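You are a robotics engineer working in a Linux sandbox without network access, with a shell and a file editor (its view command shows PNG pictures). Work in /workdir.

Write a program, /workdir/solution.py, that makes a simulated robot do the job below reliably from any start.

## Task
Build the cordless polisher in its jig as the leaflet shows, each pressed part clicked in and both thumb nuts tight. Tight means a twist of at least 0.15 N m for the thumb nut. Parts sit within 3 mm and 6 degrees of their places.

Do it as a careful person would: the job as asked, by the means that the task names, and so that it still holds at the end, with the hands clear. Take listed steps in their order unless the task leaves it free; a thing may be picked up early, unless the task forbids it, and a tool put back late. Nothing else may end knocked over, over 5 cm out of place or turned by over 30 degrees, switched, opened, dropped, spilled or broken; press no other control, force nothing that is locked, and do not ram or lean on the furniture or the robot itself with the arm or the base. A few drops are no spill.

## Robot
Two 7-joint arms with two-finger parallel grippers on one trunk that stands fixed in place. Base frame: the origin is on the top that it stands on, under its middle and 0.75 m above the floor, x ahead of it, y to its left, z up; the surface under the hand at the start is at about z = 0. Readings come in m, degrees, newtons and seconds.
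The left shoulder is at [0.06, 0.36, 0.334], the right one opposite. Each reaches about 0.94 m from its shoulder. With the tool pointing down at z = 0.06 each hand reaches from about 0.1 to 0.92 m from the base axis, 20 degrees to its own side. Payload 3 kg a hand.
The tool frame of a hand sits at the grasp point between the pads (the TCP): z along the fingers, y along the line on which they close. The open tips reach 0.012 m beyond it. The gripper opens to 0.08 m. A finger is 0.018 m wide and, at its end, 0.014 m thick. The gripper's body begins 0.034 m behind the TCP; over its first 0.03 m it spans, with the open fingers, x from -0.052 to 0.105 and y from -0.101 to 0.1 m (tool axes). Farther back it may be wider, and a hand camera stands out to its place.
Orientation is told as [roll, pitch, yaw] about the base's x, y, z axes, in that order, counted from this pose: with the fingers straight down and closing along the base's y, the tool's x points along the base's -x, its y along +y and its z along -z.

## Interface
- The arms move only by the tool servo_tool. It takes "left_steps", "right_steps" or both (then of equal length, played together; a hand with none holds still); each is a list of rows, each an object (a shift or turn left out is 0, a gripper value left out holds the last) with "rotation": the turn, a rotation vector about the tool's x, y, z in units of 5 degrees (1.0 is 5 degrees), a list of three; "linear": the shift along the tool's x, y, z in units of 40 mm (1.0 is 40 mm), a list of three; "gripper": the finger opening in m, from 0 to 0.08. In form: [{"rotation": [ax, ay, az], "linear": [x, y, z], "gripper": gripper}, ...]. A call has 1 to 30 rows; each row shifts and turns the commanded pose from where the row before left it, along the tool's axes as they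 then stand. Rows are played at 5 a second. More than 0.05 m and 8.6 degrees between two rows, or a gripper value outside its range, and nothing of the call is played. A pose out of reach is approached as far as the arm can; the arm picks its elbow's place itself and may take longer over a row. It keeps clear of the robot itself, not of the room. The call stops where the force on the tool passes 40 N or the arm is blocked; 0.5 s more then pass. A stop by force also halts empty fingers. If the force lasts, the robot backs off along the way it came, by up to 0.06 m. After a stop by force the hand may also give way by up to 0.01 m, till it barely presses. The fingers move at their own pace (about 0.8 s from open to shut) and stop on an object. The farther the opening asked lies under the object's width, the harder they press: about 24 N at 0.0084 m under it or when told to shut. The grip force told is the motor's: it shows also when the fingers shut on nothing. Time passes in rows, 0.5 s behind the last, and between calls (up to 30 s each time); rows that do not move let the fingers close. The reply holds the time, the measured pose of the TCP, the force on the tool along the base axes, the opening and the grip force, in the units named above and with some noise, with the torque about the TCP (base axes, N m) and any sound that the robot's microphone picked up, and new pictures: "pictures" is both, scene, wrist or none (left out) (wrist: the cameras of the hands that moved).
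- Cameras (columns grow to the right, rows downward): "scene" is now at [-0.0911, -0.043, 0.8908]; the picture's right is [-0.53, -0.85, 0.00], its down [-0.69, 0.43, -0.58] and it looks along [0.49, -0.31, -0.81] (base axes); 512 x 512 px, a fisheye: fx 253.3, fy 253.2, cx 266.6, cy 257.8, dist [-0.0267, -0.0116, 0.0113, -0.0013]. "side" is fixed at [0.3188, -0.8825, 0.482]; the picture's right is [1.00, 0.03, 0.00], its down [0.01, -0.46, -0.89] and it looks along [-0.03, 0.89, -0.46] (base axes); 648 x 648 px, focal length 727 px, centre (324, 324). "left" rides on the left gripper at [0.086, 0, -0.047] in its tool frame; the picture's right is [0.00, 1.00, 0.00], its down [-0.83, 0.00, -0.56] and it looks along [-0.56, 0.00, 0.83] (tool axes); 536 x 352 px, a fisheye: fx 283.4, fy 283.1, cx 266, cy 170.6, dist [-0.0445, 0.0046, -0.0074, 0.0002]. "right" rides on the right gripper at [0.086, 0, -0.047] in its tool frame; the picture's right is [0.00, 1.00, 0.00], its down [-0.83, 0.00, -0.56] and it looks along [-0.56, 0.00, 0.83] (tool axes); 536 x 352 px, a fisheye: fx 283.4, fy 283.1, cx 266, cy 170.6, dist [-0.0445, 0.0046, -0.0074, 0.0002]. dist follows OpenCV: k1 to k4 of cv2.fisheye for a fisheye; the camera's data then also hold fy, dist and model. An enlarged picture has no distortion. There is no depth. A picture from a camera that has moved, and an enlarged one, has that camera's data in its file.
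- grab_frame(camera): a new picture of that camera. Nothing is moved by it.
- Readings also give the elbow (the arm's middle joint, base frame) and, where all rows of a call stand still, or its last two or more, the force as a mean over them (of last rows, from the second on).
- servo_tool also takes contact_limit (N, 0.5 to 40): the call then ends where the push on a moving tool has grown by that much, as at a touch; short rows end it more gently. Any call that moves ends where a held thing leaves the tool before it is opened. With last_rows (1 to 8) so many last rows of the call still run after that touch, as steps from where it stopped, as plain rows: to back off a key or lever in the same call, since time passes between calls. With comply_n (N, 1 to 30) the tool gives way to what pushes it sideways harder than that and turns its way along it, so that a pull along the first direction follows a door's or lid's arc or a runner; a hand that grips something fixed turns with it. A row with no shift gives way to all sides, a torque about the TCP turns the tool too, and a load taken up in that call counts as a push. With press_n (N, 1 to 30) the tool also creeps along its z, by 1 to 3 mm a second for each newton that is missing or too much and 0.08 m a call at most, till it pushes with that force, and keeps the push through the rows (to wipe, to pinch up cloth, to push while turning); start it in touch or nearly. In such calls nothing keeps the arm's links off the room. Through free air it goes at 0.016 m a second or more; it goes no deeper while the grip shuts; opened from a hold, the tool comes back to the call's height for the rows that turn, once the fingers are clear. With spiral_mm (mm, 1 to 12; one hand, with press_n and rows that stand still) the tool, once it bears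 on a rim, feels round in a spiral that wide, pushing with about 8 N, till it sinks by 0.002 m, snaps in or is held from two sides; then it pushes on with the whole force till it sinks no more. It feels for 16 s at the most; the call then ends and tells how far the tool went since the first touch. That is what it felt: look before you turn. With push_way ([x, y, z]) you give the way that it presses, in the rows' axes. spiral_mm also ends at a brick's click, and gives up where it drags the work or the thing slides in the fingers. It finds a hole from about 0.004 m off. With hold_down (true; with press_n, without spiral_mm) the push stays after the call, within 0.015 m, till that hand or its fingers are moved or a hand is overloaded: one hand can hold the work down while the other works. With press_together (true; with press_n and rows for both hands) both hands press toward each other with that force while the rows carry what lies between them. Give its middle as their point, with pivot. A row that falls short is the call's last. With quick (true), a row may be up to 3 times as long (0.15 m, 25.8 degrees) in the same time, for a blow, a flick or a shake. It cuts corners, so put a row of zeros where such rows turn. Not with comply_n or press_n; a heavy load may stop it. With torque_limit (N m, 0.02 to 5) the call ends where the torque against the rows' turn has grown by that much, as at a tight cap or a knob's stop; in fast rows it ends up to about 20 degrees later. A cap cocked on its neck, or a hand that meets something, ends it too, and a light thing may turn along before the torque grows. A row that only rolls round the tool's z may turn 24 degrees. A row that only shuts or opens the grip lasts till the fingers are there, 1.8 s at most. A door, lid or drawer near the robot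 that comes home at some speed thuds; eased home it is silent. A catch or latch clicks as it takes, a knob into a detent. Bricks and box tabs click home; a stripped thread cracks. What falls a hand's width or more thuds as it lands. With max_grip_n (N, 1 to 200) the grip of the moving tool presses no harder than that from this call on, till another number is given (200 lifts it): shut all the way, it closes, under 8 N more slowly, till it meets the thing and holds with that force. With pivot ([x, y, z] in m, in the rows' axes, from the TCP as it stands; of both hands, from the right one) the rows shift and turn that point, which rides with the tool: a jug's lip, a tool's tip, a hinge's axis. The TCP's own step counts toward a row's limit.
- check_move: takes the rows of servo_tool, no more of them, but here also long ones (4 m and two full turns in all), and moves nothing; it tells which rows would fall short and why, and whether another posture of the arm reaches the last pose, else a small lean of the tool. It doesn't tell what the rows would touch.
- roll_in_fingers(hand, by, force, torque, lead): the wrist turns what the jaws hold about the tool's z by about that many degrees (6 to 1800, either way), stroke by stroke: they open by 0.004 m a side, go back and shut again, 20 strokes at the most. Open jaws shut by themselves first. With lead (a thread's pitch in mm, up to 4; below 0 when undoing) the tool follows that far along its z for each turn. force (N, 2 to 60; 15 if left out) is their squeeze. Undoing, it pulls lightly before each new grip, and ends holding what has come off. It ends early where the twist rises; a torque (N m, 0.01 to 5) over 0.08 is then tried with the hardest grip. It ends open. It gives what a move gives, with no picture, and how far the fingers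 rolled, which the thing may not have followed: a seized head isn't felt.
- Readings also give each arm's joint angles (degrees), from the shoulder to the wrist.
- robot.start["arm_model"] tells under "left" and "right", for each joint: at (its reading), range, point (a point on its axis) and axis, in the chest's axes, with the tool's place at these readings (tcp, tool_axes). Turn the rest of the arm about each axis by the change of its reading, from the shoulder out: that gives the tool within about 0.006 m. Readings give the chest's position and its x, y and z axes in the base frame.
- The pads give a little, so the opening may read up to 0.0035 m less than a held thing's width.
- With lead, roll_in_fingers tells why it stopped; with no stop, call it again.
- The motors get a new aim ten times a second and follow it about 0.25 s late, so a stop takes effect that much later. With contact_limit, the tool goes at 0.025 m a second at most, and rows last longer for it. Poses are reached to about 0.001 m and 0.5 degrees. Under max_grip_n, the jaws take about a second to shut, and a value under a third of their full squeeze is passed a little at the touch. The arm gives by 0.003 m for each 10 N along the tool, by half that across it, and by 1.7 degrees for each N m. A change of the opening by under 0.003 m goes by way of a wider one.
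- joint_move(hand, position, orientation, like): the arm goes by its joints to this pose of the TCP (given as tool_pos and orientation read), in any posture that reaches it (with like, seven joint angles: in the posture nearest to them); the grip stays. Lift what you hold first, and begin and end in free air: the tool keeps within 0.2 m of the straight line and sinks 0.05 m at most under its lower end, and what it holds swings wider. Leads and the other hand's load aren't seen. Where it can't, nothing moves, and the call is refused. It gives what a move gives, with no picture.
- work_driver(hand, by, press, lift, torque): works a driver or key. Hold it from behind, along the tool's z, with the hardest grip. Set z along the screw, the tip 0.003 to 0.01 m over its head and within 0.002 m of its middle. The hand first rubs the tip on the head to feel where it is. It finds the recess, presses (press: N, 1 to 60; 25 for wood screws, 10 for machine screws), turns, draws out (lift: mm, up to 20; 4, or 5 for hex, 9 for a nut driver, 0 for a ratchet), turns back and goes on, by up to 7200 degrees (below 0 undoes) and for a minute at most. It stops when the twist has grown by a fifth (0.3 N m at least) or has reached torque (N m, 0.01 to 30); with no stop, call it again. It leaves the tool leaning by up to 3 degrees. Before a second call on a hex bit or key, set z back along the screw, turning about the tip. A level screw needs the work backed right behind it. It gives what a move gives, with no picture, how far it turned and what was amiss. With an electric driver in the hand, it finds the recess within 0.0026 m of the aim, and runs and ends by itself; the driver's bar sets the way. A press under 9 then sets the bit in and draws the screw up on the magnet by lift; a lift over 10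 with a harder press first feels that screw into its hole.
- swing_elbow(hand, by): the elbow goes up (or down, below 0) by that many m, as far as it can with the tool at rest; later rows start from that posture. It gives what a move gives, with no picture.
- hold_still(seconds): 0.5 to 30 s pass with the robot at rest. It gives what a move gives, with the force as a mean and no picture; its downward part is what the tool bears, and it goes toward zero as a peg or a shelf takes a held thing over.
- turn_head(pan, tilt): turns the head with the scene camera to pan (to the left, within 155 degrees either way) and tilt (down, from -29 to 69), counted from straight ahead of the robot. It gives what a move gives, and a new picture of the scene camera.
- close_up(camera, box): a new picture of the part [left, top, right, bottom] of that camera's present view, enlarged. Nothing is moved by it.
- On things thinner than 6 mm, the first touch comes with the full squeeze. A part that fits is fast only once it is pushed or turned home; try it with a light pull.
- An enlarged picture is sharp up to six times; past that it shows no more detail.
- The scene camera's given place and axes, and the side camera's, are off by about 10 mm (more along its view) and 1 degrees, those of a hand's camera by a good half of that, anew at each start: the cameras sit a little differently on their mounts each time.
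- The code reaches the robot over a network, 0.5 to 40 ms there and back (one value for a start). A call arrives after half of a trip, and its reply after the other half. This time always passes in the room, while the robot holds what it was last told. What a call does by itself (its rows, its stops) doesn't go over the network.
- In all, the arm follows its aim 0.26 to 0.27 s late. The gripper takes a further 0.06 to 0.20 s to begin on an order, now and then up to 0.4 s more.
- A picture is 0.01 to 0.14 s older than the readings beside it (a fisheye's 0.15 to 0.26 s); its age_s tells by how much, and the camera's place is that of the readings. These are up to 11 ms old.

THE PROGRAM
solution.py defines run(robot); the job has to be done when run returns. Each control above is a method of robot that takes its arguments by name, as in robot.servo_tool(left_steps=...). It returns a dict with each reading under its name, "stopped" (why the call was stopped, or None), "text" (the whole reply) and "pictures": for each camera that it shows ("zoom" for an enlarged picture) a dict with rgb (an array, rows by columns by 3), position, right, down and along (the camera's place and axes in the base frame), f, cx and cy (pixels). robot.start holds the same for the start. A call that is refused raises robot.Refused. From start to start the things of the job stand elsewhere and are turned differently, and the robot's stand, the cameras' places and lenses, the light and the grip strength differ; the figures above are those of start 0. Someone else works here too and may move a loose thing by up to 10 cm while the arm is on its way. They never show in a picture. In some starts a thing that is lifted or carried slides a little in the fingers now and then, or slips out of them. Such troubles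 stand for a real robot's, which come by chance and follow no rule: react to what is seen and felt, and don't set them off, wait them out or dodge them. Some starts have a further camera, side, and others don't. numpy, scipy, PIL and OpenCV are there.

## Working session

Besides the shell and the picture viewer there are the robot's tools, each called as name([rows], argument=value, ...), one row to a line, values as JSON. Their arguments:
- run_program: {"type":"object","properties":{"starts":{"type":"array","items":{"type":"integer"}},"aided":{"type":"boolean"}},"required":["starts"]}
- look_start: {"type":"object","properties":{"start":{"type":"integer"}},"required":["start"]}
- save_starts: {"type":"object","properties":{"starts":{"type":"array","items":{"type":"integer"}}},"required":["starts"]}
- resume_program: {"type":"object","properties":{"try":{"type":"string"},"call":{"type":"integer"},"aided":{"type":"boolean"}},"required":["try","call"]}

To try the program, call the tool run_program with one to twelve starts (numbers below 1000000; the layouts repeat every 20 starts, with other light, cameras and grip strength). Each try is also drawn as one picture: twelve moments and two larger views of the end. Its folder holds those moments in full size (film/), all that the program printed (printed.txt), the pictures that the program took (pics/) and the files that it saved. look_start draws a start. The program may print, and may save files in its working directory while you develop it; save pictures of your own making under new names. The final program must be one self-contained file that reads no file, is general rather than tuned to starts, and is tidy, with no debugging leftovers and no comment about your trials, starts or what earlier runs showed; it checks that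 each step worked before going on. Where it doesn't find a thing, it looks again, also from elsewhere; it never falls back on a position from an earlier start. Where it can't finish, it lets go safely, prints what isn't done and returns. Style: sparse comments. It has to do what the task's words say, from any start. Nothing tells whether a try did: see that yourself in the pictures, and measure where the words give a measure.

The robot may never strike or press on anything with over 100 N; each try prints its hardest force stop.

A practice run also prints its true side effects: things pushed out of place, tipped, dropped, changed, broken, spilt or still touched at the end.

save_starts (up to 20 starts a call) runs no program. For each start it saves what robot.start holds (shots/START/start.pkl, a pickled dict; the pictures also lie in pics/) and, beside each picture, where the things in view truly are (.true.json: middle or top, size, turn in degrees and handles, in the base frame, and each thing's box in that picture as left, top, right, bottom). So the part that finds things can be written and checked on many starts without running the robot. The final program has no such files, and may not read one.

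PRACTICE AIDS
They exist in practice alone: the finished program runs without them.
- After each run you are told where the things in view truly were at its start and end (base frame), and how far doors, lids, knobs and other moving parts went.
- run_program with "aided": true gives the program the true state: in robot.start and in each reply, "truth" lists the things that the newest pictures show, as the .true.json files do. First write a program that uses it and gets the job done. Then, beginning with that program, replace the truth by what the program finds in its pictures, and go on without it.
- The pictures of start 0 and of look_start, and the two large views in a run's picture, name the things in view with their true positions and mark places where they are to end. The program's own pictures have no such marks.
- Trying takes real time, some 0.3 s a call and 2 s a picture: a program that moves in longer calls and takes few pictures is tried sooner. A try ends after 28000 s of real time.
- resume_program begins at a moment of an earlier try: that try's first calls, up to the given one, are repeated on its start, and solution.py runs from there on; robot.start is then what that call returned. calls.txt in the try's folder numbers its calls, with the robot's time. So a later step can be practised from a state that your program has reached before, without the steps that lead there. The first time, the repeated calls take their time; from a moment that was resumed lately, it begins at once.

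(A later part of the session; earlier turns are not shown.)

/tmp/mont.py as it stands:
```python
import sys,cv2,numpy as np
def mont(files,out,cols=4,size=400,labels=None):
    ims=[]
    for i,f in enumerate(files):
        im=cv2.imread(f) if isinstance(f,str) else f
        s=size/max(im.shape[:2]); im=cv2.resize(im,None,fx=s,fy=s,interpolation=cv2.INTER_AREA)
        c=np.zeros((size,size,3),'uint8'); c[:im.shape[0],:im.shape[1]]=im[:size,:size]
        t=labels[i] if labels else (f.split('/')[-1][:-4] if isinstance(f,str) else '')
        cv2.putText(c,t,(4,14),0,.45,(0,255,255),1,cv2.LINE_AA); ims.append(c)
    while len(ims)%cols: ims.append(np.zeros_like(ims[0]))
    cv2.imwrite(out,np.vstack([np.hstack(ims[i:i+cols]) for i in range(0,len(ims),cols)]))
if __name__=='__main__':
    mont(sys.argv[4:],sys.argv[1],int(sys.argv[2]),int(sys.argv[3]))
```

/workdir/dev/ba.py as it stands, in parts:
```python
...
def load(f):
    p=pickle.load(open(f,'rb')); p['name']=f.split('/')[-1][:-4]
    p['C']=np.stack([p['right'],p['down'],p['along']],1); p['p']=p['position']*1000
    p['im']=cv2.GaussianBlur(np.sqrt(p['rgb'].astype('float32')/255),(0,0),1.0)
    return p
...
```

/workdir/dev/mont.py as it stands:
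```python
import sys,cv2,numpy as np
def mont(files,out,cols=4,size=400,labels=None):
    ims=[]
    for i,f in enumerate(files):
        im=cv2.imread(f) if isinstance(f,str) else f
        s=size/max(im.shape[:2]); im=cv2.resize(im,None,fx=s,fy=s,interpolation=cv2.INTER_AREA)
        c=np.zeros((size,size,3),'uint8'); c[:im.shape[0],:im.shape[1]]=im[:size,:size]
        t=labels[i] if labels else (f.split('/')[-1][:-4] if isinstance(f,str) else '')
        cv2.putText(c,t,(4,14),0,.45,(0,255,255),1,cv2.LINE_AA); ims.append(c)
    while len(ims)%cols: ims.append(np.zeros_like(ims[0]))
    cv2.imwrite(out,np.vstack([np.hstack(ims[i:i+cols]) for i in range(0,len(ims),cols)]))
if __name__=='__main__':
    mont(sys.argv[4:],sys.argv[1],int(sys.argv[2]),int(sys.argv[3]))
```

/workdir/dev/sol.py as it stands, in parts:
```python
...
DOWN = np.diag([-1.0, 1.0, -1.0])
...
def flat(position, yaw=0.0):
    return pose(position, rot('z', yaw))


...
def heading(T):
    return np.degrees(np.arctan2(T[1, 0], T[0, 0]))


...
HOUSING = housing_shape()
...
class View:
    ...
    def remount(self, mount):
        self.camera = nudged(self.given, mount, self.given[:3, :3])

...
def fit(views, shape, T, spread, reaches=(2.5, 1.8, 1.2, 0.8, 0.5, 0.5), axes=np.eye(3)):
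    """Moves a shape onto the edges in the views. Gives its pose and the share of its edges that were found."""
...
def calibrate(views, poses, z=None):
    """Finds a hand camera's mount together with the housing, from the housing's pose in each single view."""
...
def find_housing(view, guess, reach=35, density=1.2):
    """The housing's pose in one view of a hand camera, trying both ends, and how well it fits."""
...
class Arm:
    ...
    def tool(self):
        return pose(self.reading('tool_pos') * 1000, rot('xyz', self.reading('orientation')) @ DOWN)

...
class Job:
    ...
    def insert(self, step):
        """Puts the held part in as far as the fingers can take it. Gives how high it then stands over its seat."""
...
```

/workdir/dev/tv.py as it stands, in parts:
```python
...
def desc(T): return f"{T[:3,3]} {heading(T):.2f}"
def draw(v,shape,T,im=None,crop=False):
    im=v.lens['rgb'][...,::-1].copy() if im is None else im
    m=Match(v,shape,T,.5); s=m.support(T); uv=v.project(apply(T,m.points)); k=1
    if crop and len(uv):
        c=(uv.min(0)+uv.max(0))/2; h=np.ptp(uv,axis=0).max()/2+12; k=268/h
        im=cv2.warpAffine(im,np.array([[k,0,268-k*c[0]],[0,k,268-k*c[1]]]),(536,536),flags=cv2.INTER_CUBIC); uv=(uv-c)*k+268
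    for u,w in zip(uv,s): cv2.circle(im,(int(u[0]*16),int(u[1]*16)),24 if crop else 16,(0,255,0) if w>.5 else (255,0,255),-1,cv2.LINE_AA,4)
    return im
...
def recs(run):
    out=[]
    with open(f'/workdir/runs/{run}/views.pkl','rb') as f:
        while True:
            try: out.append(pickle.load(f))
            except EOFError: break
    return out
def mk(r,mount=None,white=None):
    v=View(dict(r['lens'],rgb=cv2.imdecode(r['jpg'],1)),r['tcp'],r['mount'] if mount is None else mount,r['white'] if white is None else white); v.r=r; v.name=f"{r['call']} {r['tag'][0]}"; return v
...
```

```bash
cd /workdir; cat runs/023_start12/log.txt | head -60; cat > /tmp/c1.py <<'E'
import sys; sys.path.insert(0,'/workdir/dev')
from tv import *
for run in ('022_start12','023_start12'):
    for r in recs(run):
        if r['tag'] and r['tag'][0]=='cal' and r['hand']=='right':
            v=mk(r); 
            print(run, r['call'], r['tcp'], Rot.from_matrix(v.tool[:3,:3]@DOWN).as_euler('ZYX',degrees=True), {k:r['lens'][k] for k in r['lens'] if k in('age_s','f','cx','cy')}, np.array(r['lens']['position'])*1000-v.given[:3,3])
E
python /tmp/c1.py; ls runs/023_start12 runs/022_start12
```

```text
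  11 0 [ 2.41 -2.3   0.25] [0. 0. 0.] [-0.3  0.1 -0.1] [ 0.85 -0.04  0.25] [-0.   0.2 -0. ]
  12 1 [ 2.41 -2.3   0.25] [0. 0. 0.] [-0.3  0.1 -0.1] [0.95 0.   0.35] [-0.01  0.2   0.03]
  15 2 [ 2.41 -2.3   0.25] [0. 0. 0.] [-0.3  0.1 -0.1] [0.95 0.   0.35] [-0.01  0.2   0.03]
  19 0 [-2.3   4.24  1.88] [0. 0. 0.] [ 90.1 -21.7  -0.2] [ 0.57 -0.23  0.67] [-0.04  0.07  0.06]
  20 1 [-2.2   4.34  1.88] [0. 0. 0.] [ 90.1 -21.7  -0.3] [ 0.52 -0.23  0.66] [-0.04  0.15  0.07]
  22 2 [-2.2   4.34  1.88] [0. 0. 0.] [ 90.1 -21.7  -0.2] [ 0.52 -0.23  0.66] [-0.04  0.06  0.04]
  25 0 [ 1.   -2.21  0.25] [0. 0. 0.] [90.  14.7  0.3] [0.53 0.45 0.22] [-0.    0.09  0.02]
  26 1 [ 1.2  -2.31  0.35] [0. 0. 0.] [90.  14.6  0.3] [0.46 0.43 0.19] [-0.04  0.07  0.01]
  28 2 [ 1.2  -2.31  0.35] [0. 0. 0.] [90.  14.6  0.3] [0.45 0.43 0.19] [-0.04  0.07  0.01]
  32 0 [-0.91  0.3  -0.85] [0. 0. 0.] [180.2   0.3   0.3] [0.42 0.09 0.71] [0.04 0.04 0.06]
  33 1 [-0.91  0.3  -0.85] [0. 0. 0.] [180.2   0.3   0.3] [0.43 0.11 0.7 ] [0.03 0.03 0.05]
  35 2 [-0.91  0.3  -0.85] [0. 0. 0.] [180.2   0.3   0.3] [0.43 0.12 0.7 ] [0.03 0.03 0.04]
  41 0 [0.51 0.7  0.65] [0. 0. 0.] [ 0.1  0.1 -0. ] [ 0.86 -0.06  0.17] [0.03 0.19 0.04]
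  42 1 [0.51 0.6  0.65] [0. 0. 0.] [ 0.1  0.1 -0. ] [ 0.77 -0.    0.18] [0.03 0.18 0.08]
  44 2 [0.51 0.6  0.65] [0. 0. 0.] [ 0.1  0.1 -0. ] [ 0.86 -0.01  0.18] [0.03 0.18 0.08]
  50 0 [-2.5  -2.06  2.18] [0. 0. 0.] [ 90.  -22.3  -0.1] [0.71 0.29 0.46] [-0.06  0.1   0.03]
  51 1 [-2.5  -1.96  2.18] [0. 0. 0.] [ 90.  -22.3  -0.1] [0.83 0.28 0.42] [-0.08  0.1   0.02]
  53 2 [-2.5  -1.96  2.18] [0. 0. 0.] [ 90.  -22.3  -0.1] [0.83 0.28 0.43] [-0.07  0.1   0.02]
  56 0 [ 1.    2.49 -3.95] [0. 0. 0.] [89.9 15.3  0. ] [0.75 0.16 0.28] [-0.08  0.14  0.01]
  57 1 [ 1.1   2.39 -3.95] [0. 0. 0.] [89.9 15.3  0. ] [0.75 0.11 0.44] [-0.03  0.14  0.01]
  59 2 [ 1.1   2.39 -3.95] [0. 0. 0.] [89.8 15.3  0. ] [0.75 0.11 0.34] [-0.03  0.14  0.1 ]
  63 0 [-0.01 -1.1  -0.95] [0. 0. 0.] [180.   -0.1  -0.1] [ 0.63 -0.11  0.65] [ 0.01 -0.    0.01]
  64 1 [-0.01 -1.1  -1.05] [0. 0. 0.] [179.9  -0.1  -0.1] [ 0.52 -0.09  0.65] [-0.    0.    0.08]
  66 2 [-0.01 -1.1  -0.95] [0. 0. 0.] [179.9  -0.1  -0.1] [ 0.63 -0.08  0.65] [ 0.   -0.    0.08]
  66 1.91 times; it has an f, cx and cy of its own
022_start12 36 [254.4  28.6 122.1] [ 0.01  0.27 -0.13] {'f': 541.4, 'cx': 262.5, 'cy': 266.8, 'age_s': 0.224} [0.78 0.12 0.3 ]
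022_start12 39 [ 270.9 -143.   106.8] [ 89.76 -22.06  -0.06] {'f': 553.8, 'cx': 265.2, 'cy': 274.6, 'age_s': 0.238} [0.46 0.15 0.54]
022_start12 42 [267.4  42.1 118.4] [89.96 15.16  0.01] {'f': 535.5, 'cx': 272.9, 'cy': 266.7, 'age_s': 0.221} [0.54 0.41 0.65]
022_start12 45 [285.2 -91.4 123. ] [-179.77    0.05   -0.01] {'f': 553.2, 'cx': 270.4, 'cy': 277.2, 'age_s': 0.222} [ 0.64 -0.14  0.63]
023_start12 6 [256.2  27.7 124.1] [-0.3  0.3 -0.1] {'f': 540.7, 'cx': 259.9, 'cy': 277.3, 'age_s': 0.222} [ 0.85 -0.04  0.25]
023_start12 8 [256.2  27.7 124.1] [-0.27  0.3  -0.11] {'f': 540.7, 'cx': 259.9, 'cy': 277.3, 'age_s': 0.223} [0.95 0.   0.35]
023_start12 10 [256.2  27.7 124.1] [-0.27  0.3  -0.11] {'f': 540.7, 'cx': 259.9, 'cy': 277.3, 'age_s': 0.226} [0.95 0.   0.35]
023_start12 12 [ 269.7 -142.3  111.2] [ 90.14 -21.66  -0.13] {'f': 539.1, 'cx': 278.3, 'cy': 282.4, 'age_s': 0.233} [ 0.57 -0.23  0.67]
023_start12 14 [ 269.8 -142.2  111.2] [ 90.11 -21.66  -0.13] {'f': 539.1, 'cx': 275.7, 'cy': 282.5, 'age_s': 0.246} [ 0.52 -0.23  0.66]
023_start12 16 [ 269.8 -142.2  111.2] [ 90.11 -21.66  -0.13] {'f': 539.1, 'cx': 275.7, 'cy': 282.5, 'age_s': 0.246} [ 0.52 -0.23  0.66]
023_start12 18 [273.   37.6 125.2] [90.04 14.7   0.39] {'f': 548.9, 'cx': 267.8, 'cy': 264.1, 'age_s': 0.247} [0.53 0.45 0.22]
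023_start12 20 [273.2  37.5 125.3] [90.03 14.64  0.37] {'f': 554.9, 'cx': 267.8, 'cy': 264.1, 'age_s': 0.237} [0.46 0.43 0.19]
023_start12 22 [273.2  37.5 125.3] [90.03 14.64  0.37] {'f': 554.9, 'cx': 267.8, 'cy': 264.1, 'age_s': 0.24} [0.45 0.43 0.19]
023_start12 24 [289.3 -89.7 123. ] [-179.74    0.26    0.26] {'f': 542.5, 'cx': 270.4, 'cy': 269.4, 'age_s': 0.25} [0.42 0.09 0.71]
023_start12 26 [289.3 -89.7 123. ] [-179.75    0.27    0.27] {'f': 542.5, 'cx': 270.4, 'cy': 269.4, 'age_s': 0.22} [0.43 0.11 0.7 ]
023_start12 28 [289.3 -89.7 123. ] [-179.76    0.27    0.27] {'f': 542.5, 'cx': 270.4, 'cy': 269.4, 'age_s': 0.247} [0.43 0.12 0.7 ]
023_start12 30 [254.3  30.7 124.5] [0.14 0.29 0.03] {'f': 547.8, 'cx': 273.1, 'cy': 272.0, 'age_s': 0.224} [ 0.86 -0.06  0.17]
023_start12 32 [254.3  30.6 124.5] [0.18 0.28 0.03] {'f': 548.3, 'cx': 270.4, 'cy': 272.0, 'age_s': 0.238} [ 0.77 -0.    0.18]
023_start12 34 [254.3  30.6 124.5] [0.18 0.28 0.03] {'f': 548.3, 'cx': 270.4, 'cy': 272.0, 'age_s': 0.241} [ 0.86 -0.01  0.18]
023_start12 36 [ 269.5 -148.6  111.5] [ 89.99 -22.24   0.01] {'f': 558.7, 'cx': 278.4, 'cy': 274.7, 'age_s': 0.228} [0.71 0.29 0.46]
023_start12 38 [ 269.5 -148.5  111.5] [ 89.98 -22.22   0.01] {'f': 558.7, 'cx': 278.4, 'cy': 274.7, 'age_s': 0.242} [0.83 0.28 0.42]
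023_start12 40 [ 269.5 -148.5  111.5] [ 89.98 -22.23   0.  ] {'f': 558.7, 'cx': 278.4, 'cy': 274.7, 'age_s': 0.232} [0.83 0.28 0.43]
023_start12 42 [273.   42.3 121. ] [89.94 15.38  0.14] {'f': 530.4, 'cx': 265.1, 'cy': 272.0, 'age_s': 0.242} [0.75 0.16 0.28]
023_start12 44 [273.1  42.2 121. ] [89.94 15.33  0.14] {'f': 530.4, 'cx': 265.1, 'cy': 272.0, 'age_s': 0.232} [0.75 0.11 0.44]
023_start12 46 [273.1  42.2 121. ] [89.94 15.33  0.15] {'f': 530.4, 'cx': 265.1, 'cy': 272.0, 'age_s': 0.235} [0.75 0.11 0.34]
023_start12 48 [290.2 -91.1 122.9] [-179.99   -0.1    -0.11] {'f': 541.4, 'cx': 273.1, 'cy': 266.8, 'age_s': 0.246} [ 0.63 -0.11  0.65]
023_start12 50 [290.2 -91.1 122.8] [179.98  -0.1   -0.1 ] {'f': 541.4, 'cx': 273.1, 'cy': 266.8, 'age_s': 0.226} [ 0.52 -0.09  0.65]
023_start12 52 [290.2 -91.1 122.9] [179.98  -0.1   -0.1 ] {'f': 541.4, 'cx': 273.1, 'cy': 266.8, 'age_s': 0.249} [ 0.63 -0.08  0.65]
runs/022_start12:
calls.txt
film
film.png
log.txt
pics
printed.txt
solution.py
states.pkl
views.pkl

runs/023_start12:
calls.txt
film
film.png
log.txt
pics
printed.txt
solution.py
views.pkl
```

```bash
cd /workdir; cat > /tmp/c2.py <<'E'
import sys; sys.path.insert(0,'/workdir/dev')
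from tv import *
G=flat([272,-30,6],90)
def single(v):
    T,s=find_housing(v,G); return T,s
R=[r for r in recs('023_start12') if r['hand']=='right'][::3]
V=[mk(r,np.zeros(6)) for r in R]
P=[single(v)[0] for v in V]
m,H,s=calibrate(V,P,6.0); print(m,desc(H),np.array(s))
for v in V:
    T,s=fit([v],HOUSING,H,[5,5,8,0,0,3]); print('023',(T-H)[:3,3],'%.2f'%(heading(T)-heading(H)),round(s,2))
W=[mk(r,m) for r in recs('022_start12') if r['tag'][0]=='cal' and r['hand']=='right']
ims=[]
for v in W:
    T,s=fit([v],HOUSING,H,[5,5,8,0,0,3]); T2,s2=fit([v],HOUSING,H,[5,5,8,2,2,3]); print('022',(T-H)[:3,3],'%.2f'%(heading(T)-heading(H)),round(s,2),(T2-H)[:3,3],Rot.from_matrix(T2[:3,:3]@H[:3,:3].T).as_rotvec(degrees=True),round(s2,2))
    ims.append(draw(v,HOUSING,H))
mont(ims,'/tmp/m.png',2,536)
E
python /tmp/c2.py
```

```text
[-4.07  3.25 -3.08  0.4   0.12 -0.15] [271.83 -29.84   6.  ] 90.07 [0.78 0.71 0.76 0.91 0.83 0.74 0.84 0.92]
023 [-0.25  0.07  0.03] 0.05 0.86
023 [ 0.04  0.3  -0.04] 0.00 0.74
023 [0.22 0.1  0.58] 0.09 0.82
023 [ 0.05 -0.15  0.04] -0.00 0.92
023 [ 0.03 -0.1  -0.  ] 0.10 0.82
023 [-0.03 -0.    0.04] -0.04 0.74
023 [ 0.18 -0.03  0.15] 0.10 0.83
023 [ 0.08 -0.07  0.07] -0.05 0.93
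022 [-0.98 -0.41 -0.97] 0.10 0.86 [-1.05 -0.39 -0.82] [-0.17 -0.12  0.  ] 0.85
022 [-0.05  0.24 -0.21] 0.02 0.71 [-0.06  0.05 -0.18] [-0.09  0.06  0.02] 0.72
022 [ 0.04 -0.49 -0.27] 0.06 0.83 [-0.03 -0.52  0.28] [-0.33  0.33  0.05] 0.82
022 [-0.06  0.01  0.05] -0.00 0.93 [-0.   -0.01  0.16] [ 0.12  0.05 -0.08] 0.93
```

```bash
cd /workdir; sed -n 28,48p runs/022_start12/calls.txt | cut -c1-220; ls runs/022_start12/pics | head -20; cat runs/022_start12/pics/$(ls runs/022_start12/pics | grep zoom.json | head -1)
```

```text
28 65.2 s check_move
29 66.7 s servo_tool
30 66.7 s close_up
31 76.8 s servo_tool
32 80.5 s joint_move
33 84.3 s joint_move
34 84.3 s check_move
35 88.4 s servo_tool
36 88.4 s close_up
37 90.4 s check_move
38 95.5 s servo_tool
39 95.5 s close_up
40 97.6 s check_move
41 99.8 s servo_tool
42 99.8 s close_up
43 101.8 s check_move
44 105.2 s servo_tool
45 105.2 s close_up
46 107.4 s check_move
47 110.8 s servo_tool
48 110.8 s close_up
000_left.json
000_left.png
000_right.json
000_right.png
000_scene.json
000_scene.png
000_side.json
000_side.png
005_scene.json
005_scene.png
010_zoom.json
010_zoom.png
014_zoom.json
014_zoom.png
017_zoom.json
017_zoom.png
021_zoom.json
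021_zoom.png
030_zoom.json
030_zoom.png
{"position": [0.1708, -0.0785, 0.1713], "right": [-0.0045, 1.0, -0.0012], "down": [0.8291, 0.0044, 0.5591], "along": [0.5591, 0.0016, -0.8291], "f": 539.9, "cx": 265.2, "cy": 279.8, "age_s": 0.189}
```

```bash
cd /workdir; cat > /tmp/c3.py <<'E'
import sys; sys.path.insert(0,'/workdir/dev')
from tv import *
from itertools import combinations
G=flat([272,-30,6],90)
for run,hand in (('021_start4','right'),('022_start5','right'),('022_start6','left'),('022_start7','right'),('022_start9','left'),('022_start12','right')):
    V=[mk(r,np.zeros(6)) for r in recs(run) if r['tag'][0]=='cal' and r['hand']==hand]
    P=[find_housing(v,G)[0] for v in V]
    print(run,hand,len(V))
    for out in range(len(V)):
        vs=[v for i,v in enumerate(V) if i!=out]; ps=[v for i,v in enumerate(P) if i!=out]
        m,H,s=calibrate(vs,ps,6.0); v=V[out]; v.remount(m)
        T,q=fit([v],HOUSING,H,[5,5,8,0,0,3])
        print('  out',out,m,desc(H),np.array(s),'off',(T-H)[:3,3],round(q,2))
E
python /tmp/c3.py
```

```text
021_start4 right 4
  out 0 [-5.85  2.11 -4.69  0.29 -0.13 -0.23] [272.24 -30.32   6.  ] 90.03 [0.79 0.87 0.94] off [-1.73 -0.04 -1.16] 0.88
  out 1 [-4.3   4.99 -5.13  0.81 -0.28 -0.1 ] [271.02 -29.32   6.  ] 89.86 [0.86 0.9  0.65] off [ 0.16  0.82 -0.11] 0.69
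  out 2 [-8.15  2.4  -4.96  0.32  0.61 -1.17] [271.07 -30.34   6.  ] 91.16 [0.77 0.8  0.94] off [2.27 0.17 0.44] 0.83
  out 3 [-4.71  3.66 -4.81  0.48 -0.1  -0.22] [270.9  -29.17   6.  ] 89.96 [0.82 0.73 0.82] off [ 0.55 -2.38  0.49] 0.94
022_start5 right 4
  out 0 [ 3.29  6.57 -7.6   0.16  0.07  0.21] [271.8  -30.05   6.  ] 90.14 [0.76 0.82 0.93] off [-0.3  -0.92  0.05] 0.89
  out 1 [ 3.86  7.26 -7.85  0.46  0.07 -0.15] [271.63 -30.47   6.  ] 90.58 [0.86 0.8  0.92] off [-0.53  0.98 -1.07] 0.72
  out 2 [ 3.9   7.04 -7.42  0.23  0.    0.34] [271.57 -30.5    6.  ] 90.02 [0.89 0.72 0.93] off [-0.27  0.98 -0.01] 0.84
  out 3 [ 3.72  6.47 -7.81  0.17  0.12  0.3 ] [271.2  -30.29   6.  ] 90.13 [0.9  0.75 0.77] off [ 1.04 -0.44  0.23] 0.93
022_start6 left 4
  out 0 [-7.4  -2.99  1.1   0.35 -0.28  0.15] [272.41 -30.28   6.  ] 90.25 [0.74 0.89 0.95] off [-0.85  0.44  0.29] 0.94
  out 1 [-8.49 -2.15  1.23  0.59 -0.07  0.32] [272.12 -30.17   6.  ] 90.07 [0.94 0.84 0.92] off [ 0.09 -0.85 -0.76] 0.77
  out 2 [-7.17 -3.4   1.36  0.18 -0.41  0.27] [272.04 -30.03   6.  ] 90.09 [0.95 0.77 0.95] off [ 0.36 -0.6   0.11] 0.89
  out 3 [-8.   -2.85  1.34  0.36 -0.27  0.15] [271.84 -30.44   6.  ] 90.25 [0.95 0.74 0.89] off [ 0.37  0.77 -0.12] 0.96
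022_start7 right 4
  out 0 [-7.82  2.8   6.68 -0.41 -0.09 -0.64] [271.94 -30.17   6.  ] 90.16 [0.84 0.81 0.97] off [-0.59  0.62 -0.76] 0.94
  out 1 [-7.34  6.29  5.89  0.43 -0.2  -0.32] [271.4  -29.42   6.  ] 89.83 [0.9  0.86 0.71] off [ 0.48  0.8  -0.7 ] 0.6
  out 2 [-9.16  2.56  6.85 -0.51  0.37 -1.06] [271.28 -30.23   6.  ] 90.77 [0.69 0.86 0.97] off [ 1.12  0.45 -0.17] 0.87
  out 3 [-7.97  4.04  6.79 -0.28  0.05 -0.46] [271.63 -29.13   6.  ] 90.16 [0.91 0.79 0.87] off [-0.19 -1.46  0.44] 0.97
022_start9 left 4
  out 0 [ -4.59  -0.83 -14.35  -0.01  -0.24  -0.07] [272.07 -29.97   6.  ] 90.00 [0.73 0.88 0.91] off [-0.4   0.08 -0.63] 0.84
  out 1 [ -4.9    0.16 -14.59   0.12  -0.19  -0.28] [271.62 -30.02   6.  ] 90.21 [0.84 0.84 0.89] off [ 0.51 -0.37  0.59] 0.73
  out 2 [ -2.95  -0.51 -14.64   0.11  -0.65   0.4 ] [271.54 -30.06   6.  ] 89.39 [0.84 0.73 0.91] off [1.43 0.31 0.02] 0.9
  out 3 [ -4.86  -0.56 -14.34  -0.04  -0.29  -0.12] [271.59 -30.35   6.  ] 89.99 [0.82 0.68 0.88] off [0.29 0.84 0.21] 0.91
022_start12 right 4
  out 0 [-3.8   2.72 -3.05  0.21  0.1  -0.15] [271.6  -30.06   6.  ] 90.08 [0.68 0.79 0.93] off [-0.69  0.01 -0.9 ] 0.86
  out 1 [-3.19  5.71 -3.66  0.89 -0.03  0.05] [271.01 -29.83   6.  ] 89.83 [0.82 0.79 0.82] off [ 0.42  1.75 -0.48] 0.61
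  out 2 [-5.49  3.14 -3.35  0.35  0.61 -0.73] [270.93 -29.95   6.  ] 90.82 [0.78 0.71 0.93] off [ 1.56 -0.42  0.04] 0.83
  out 3 [-3.26  3.6  -3.31  0.31  0.12 -0.11] [270.95 -29.46   6.  ] 90.06 [0.82 0.63 0.77] off [ 0.49 -1.18  0.63] 0.93
```

```bash
cd /workdir; for r in runs/021_* runs/022_*; do echo "--- $r"; grep -B3 -A1 "STOP servo_tool stopped.*left the" $r/log.txt | cut -c1-170; done; cat runs/022_start5/printed.txt | head -30
```

```text
--- runs/021_start1
--- runs/021_start2
--- runs/021_start3
--- runs/021_start4
--- runs/022_start10
 327    settle 2 [0.24 0.48 0.1 ]
 330    grip [-0.04 -0.55  0.3 ] gap 55.3 33.8
 330    hold 1 0.96 [ 1.04 -0.28 -0.75] [-0.21  0.07  0.37] TRUE-off [ 0.26  0.64 -0.1 ] yaw -90.0 tilt 0
 332    STOP servo_tool stopped in row 5 (left hand): the held thing left the tool; the commanded pose is now the measured one
 332 TROUBLE stopped in row 5 (left hand): the held thing left the tool; the commanded pose is now the measured one
--- runs/022_start11
--- runs/022_start12
--- runs/022_start5
 141    settle 1 [0.07 0.06 0.1 ]
 144    grip [-0.4   0.58 -1.7 ] gap 25.2 26.7
 144    hold 1 0.94 [-0.36  0.28 -0.4 ] [-0.37 -0.11 -0.08] TRUE-off [-0.31  0.52  0.45] yaw -90.0 tilt 1
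 149    STOP servo_tool stopped in row 17 (right hand): the held thing left the tool; the commanded pose is now the measured one
 149 TROUBLE stopped in row 17 (right hand): the held thing left the tool; the commanded pose is now the measured one
--- runs/022_start6
 218    settle 1 [ 0.36  0.3  -1.  ]
 220    grip [-0.59 -0.57 -1.5 ] gap 16.3 27.9
 220    hold 1 0.79 [-1.19  0.11  0.75] [-0.12 -0.38 -0.08] TRUE-off [ 0.33 -0.21 -0.11] yaw -96.0 tilt 1
 223    STOP servo_tool stopped in row 3 (right hand): the held thing left the tool; the commanded pose is now the measured one
 223 TROUBLE stopped in row 3 (right hand): the held thing left the tool; the commanded pose is now the measured one
--- runs/022_start7
--- runs/022_start8
 277    settle 1 [-0.26 -0.59  0.1 ]
 279    grip [ 0.64  1.87 -0.4 ] gap 23.1 27.1
 279    hold 1 0.93 [-0.96 -0.1   0.59] [ 0.45 -0.25 -0.43] TRUE-off [-0.56 -0.34  0.5 ] yaw -89.0 tilt 0
 282    STOP servo_tool stopped in row 4 (right hand): the held thing left the tool; the commanded pose is now the measured one
 282 TROUBLE stopped in row 4 (right hand): the held thing left the tool; the commanded pose is now the measured one
--- runs/022_start9
ball bearing: stopped in row 17 (right hand): the held thing left the tool; the commanded pose is now the measured one
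ball bearing: no way was found to take the ball bearing
ball bearing: no way was found to take the ball bearing
ball bearing: joint_move was refused: it found no way there; nothing moved
Stopped: joint_move was refused: it found no way there; nothing moved
Not done: ball bearing, geared spindle, spindle bush, motor, switch, speed control, battery pack, top shell, first thumb nut, second thumb nut, power button, speed wheel, balance ring, backing plate, polishing padgrep: runs/021_start1/log.txt: No such file or directory
grep: runs/021_start2/log.txt: No such file or directory
grep: runs/021_start3/log.txt: No such file or directory
grep: runs/021_start4/log.txt: No such file or directory
```

View /workdir/start0/pics/000_scene.png

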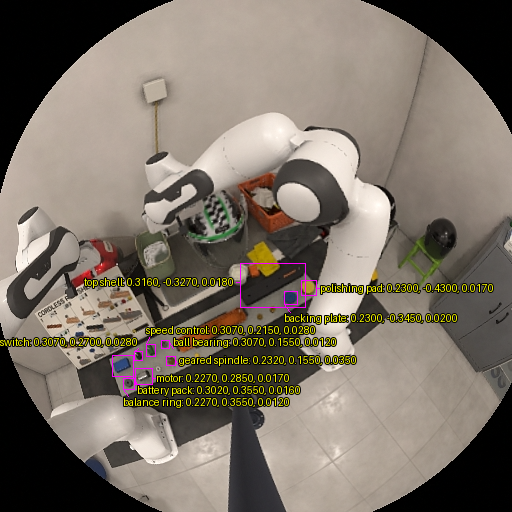

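View /workdir/runs/022_start5/film.png

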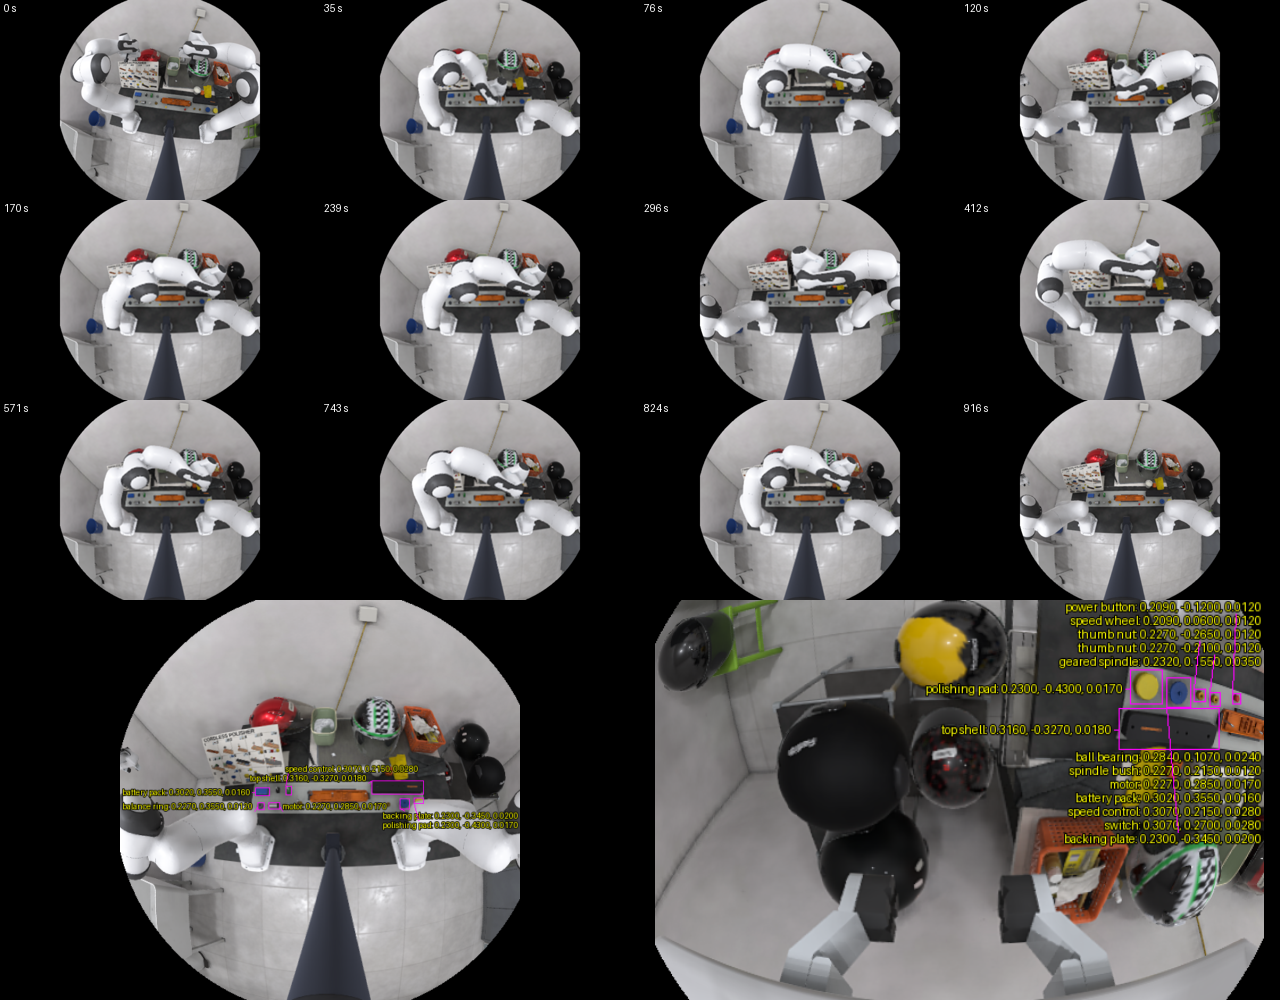

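```bash
cd /workdir; for s in 6 7 8 9 11 12; do echo "--- $s"; awk '/== motor/{p=1} /== switch/{p=0} p' runs/022_start$s/log.txt | head -24 | cut -c1-150; done
```

```text
--- 6
--- 7
 213 == motor call 128
 213    plan 88.2 -16 42 margin 3 tried 2 room 9.5
 215    inspect [(0.77, '[226.67 280.59   6.2 ] 89.88')] [0.77 0.39]
 218    second 0.77 [226.5  280.61   6.2 ] 90.06 free z 6.3 TRUE-off [ 0.5  -0.61 -0.1 ] yaw -90.0 tilt 0
 220    settle 2 [-0.01 -0.17  0.81]
 223    grip [-0.72  0.19  0.79] gap 27.1 35.0
 223    hold 1 0.82 [-0.32  0.55 -0.55] [ 0.15 -0.18 -0.02] TRUE-off [ 0.14 -0.58 -0.06] yaw -90.0 tilt 0
 227    hold 1 0.75 [-0.08  0.01  0.06] [ 0.01 -0.09 -0.03] TRUE-off [-0.08 -0.53 -0.09] yaw -90.0 tilt 0
 227    housing 0.74 [270.93 -29.59   6.2 ] 90.29
 228    settle 0 [ 0.11 -0.22  0.34]
 230    entry -0.7 [ 0.1 -0.3 -0.7]
 242    *** heard: pop call 146
 242    SPIRAL -5.5 [2.48 6.  ]
 242    seat 1.5 [-0.9  0.8  1.9] [2.48 6.  ]
 246    settle 0 [-0.37 -0.07 -0.1 ]
 248    tamp motor 8 4.9 [-0.6  0.4  0.2]
 250    tamp motor 14 5.0 [-1.4  1.4  1.1]
 252    tamp motor 22 4.9 [-1.2 -0.6  2.3]
 252 TROUBLE the motor is not in its place
 255    plan 90.3 -8 42 margin 3 tried 1 room 3.0
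 257    inspect [(0.51, '[271.27  34.01  15.1 ] 92.72')] [0.5  0.35]
 270    no grasp [274.24  38.31   6.2 ] 92.17
 340 TROUBLE the motor was not found
 409 TROUBLE the motor was not found
--- 8
 244 == motor call 131
 244    plan 90.8 -16 42 margin 3 tried 2 room 12.4
 247    inspect [(0.74, '[227.12 280.49   6.  ] 90.11')] [0.73 0.33]
 249    second 0.73 [227.03 280.55   6.  ] 90.01 free z 6.1 TRUE-off [-0.03 -0.55  0.1 ] yaw -90.0 tilt 0
 251    settle 2 [-0.11  0.47  0.61]
 254    grip [ 0.67 -0.45 -0.01] gap 27.1 27.1
 254    hold 27 0.92 [ 4.35 -0.15  3.34] [ 0.12 15.76 -0.07] TRUE-off [ 0.4  -0.54  0.12] yaw -90.0 tilt 0
 260    hold 1 0.88 [ 0.21 -0.04 -0.09] [ 0.32  0.28 -0.29] TRUE-off [ 0.2  -0.14  0.32] yaw -89.0 tilt 0
 260    housing 0.65 [271.72 -30.04   6.  ] 90.13
 262    settle 1 [-0.16 -0.27 -0.14]
 264    entry -4.7 [ 0.7 -0.3 -1.1]
 264    seat 2.3 [ 0.7 -0.3 -1.1] [-0.03  0.29]
 268    settle 0 [-0.2  -0.44 -0.7 ]
 270    tamp motor 8 0.1 [-1.   1.   0.3]
--- 9
 231 == motor call 133
 231    plan 90.8 -16 42 margin 3 tried 2 room 12.3
 233    inspect [(0.78, '[227.21 280.02   6.4 ] 89.86')] [0.74 0.58]
 235    second 0.77 [227.02 280.07   6.4 ] 90.02 free z 6.5 TRUE-off [-0.02 -0.07 -0.3 ] yaw -90.0 tilt 0
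 237    settle 2 [ 0.1  -0.51  0.21]
 240    grip [-0.62  0.43 -0.81] gap 27.2 29.4
 240    hold 1 0.77 [-0.3  -0.01 -0.2 ] [ 0.15 -0.13  0.03] TRUE-off [ 0.53 -0.06 -0.29] yaw -90.0 tilt 0
 245    hold 27 0.88 [3.83 0.13 2.86] [-0.34 13.17 -0.47] TRUE-off [-0.47 -0.51 -0.46] yaw -90.0 tilt 0
 245    SLID 4.8 13.2
 245    housing 0.73 [272.11 -29.96   6.4 ] 89.75
 251    settle 5 [-0.49  0.32  0.37]
 253    entry -2.8 [ 0.2  0.4 -0.5]
 255    seat 2.9 [ 0.1  0.3 -1.1] [ 0.86 -0.73]
 259    settle 1 [ 0.54 -0.22  0.1 ]
 261    tamp motor 8 5.0 [-0.4 -0.7  0.6]
 263    tamp motor 14 5.0 [-0.5 -0.1  1. ]
 265    tamp motor 22 3.8 [-0.2  0.1 -0.5]
 266 TROUBLE the motor is not in its place
 268    plan 89.7 -8 42 margin 3 tried 1 room 1.9
 270    inspect [(0.58, '[272.9  32.5  14.2] 89.76')] [0.57]
 283    no grasp [273.16  34.34   6.4 ] 89.38
 332    no grasp [272.85  34.17   6.4 ] 89.35
 381    no grasp [272.99  34.46   6.4 ] 89.58
 402    plan 180.7 -8 42 margin 3 tried 1 room 58.9
--- 11
--- 12
```

```bash
cd /workdir; python - <<'E'
import json,glob
seen={}
for f in glob.glob('shots/0/pics/*.true.json')+glob.glob('shots/0/*.true.json'):
    d=json.load(open(f))
    d=d if isinstance(d,list) else d.get('things',d)
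    for t in d:
        seen[t['name']+str(t.get('centre'))]={k:v for k,v in t.items() if k!='box'}
for t in seen.values(): print(t)
E
```

```text
{'name': 'ball bearing', 'centre': [0.307, 0.155, 0.012], 'size': [0.026, 0.026, 0.011], 'yaw': -90.0, 'tilt': 0, 'foot_top_z': [0.006, 0.017]}
{'name': 'spindle bush', 'centre': [0.227, 0.215, 0.012], 'size': [0.018, 0.018, 0.012], 'yaw': -90.0, 'tilt': 0, 'foot_top_z': [0.006, 0.018]}
{'name': 'motor', 'centre': [0.227, 0.285, 0.017], 'size': [0.054, 0.028, 0.022], 'yaw': -90.0, 'tilt': 0, 'foot_top_z': [0.006, 0.028]}
{'name': 'battery pack', 'centre': [0.302, 0.355, 0.016], 'size': [0.068, 0.038, 0.02], 'yaw': -90.0, 'tilt': 0, 'foot_top_z': [0.006, 0.026]}
{'name': 'top shell', 'centre': [0.316, -0.327, 0.018], 'size': [0.274, 0.056, 0.024], 'yaw': -90.0, 'tilt': 0, 'foot_top_z': [0.006, 0.03]}
{'name': 'balance ring', 'centre': [0.227, 0.355, 0.012], 'size': [0.032, 0.032, 0.012], 'yaw': -90.0, 'tilt': 0, 'foot_top_z': [0.006, 0.018]}
{'name': 'geared spindle', 'centre': [0.232, 0.155, 0.035], 'size': [0.027, 0.027, 0.058], 'yaw': -90.0, 'tilt': 0, 'foot_top_z': [0.006, 0.064]}
{'name': 'speed control', 'centre': [0.307, 0.215, 0.028], 'size': [0.018, 0.036, 0.043], 'yaw': -90.0, 'tilt': 0, 'foot_top_z': [0.006, 0.049]}
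{'name': 'switch', 'centre': [0.307, 0.27, 0.028], 'size': [0.016, 0.024, 0.043], 'yaw': -90.0, 'tilt': 0, 'foot_top_z': [0.006, 0.049]}
{'name': 'thumb nut', 'centre': [0.227, -0.21, 0.012], 'size': [0.02, 0.02, 0.012], 'yaw': -90.0, 'tilt': 0, 'foot_top_z': [0.006, 0.018]}
{'name': 'thumb nut', 'centre': [0.227, -0.265, 0.012], 'size': [0.02, 0.02, 0.012], 'yaw': -90.0, 'tilt': 0, 'foot_top_z': [0.006, 0.018]}
{'name': 'speed wheel', 'centre': [0.209, 0.06, 0.012], 'size': [0.016, 0.016, 0.011], 'yaw': -90.0, 'tilt': 0, 'foot_top_z': [0.006, 0.017]}
{'name': 'power button', 'centre': [0.209, -0.12, 0.012], 'size': [0.017, 0.017, 0.012], 'yaw': -90.0, 'tilt': 0, 'foot_top_z': [0.006, 0.018]}
{'name': 'backing plate', 'centre': [0.23, -0.345, 0.02], 'size': [0.05, 0.05, 0.027], 'yaw': -90.0, 'tilt': 0, 'foot_top_z': [0.006, 0.033]}
{'name': 'polishing pad', 'centre': [0.23, -0.43, 0.017], 'size': [0.056, 0.056, 0.022], 'yaw': -90.0, 'tilt': 0, 'foot_top_z': [0.006, 0.028]}
{'name': 'white helmet right vent slider', 'centre': [0.702, -0.182, 0.246], 'handles': [[0.702, -0.182, 0.246]], 'moves': 'slides', 'axis': [-0.52, -0.65, 0.55], 'now': -0.0, 'shut_open': [0.0, 0.009]}
```

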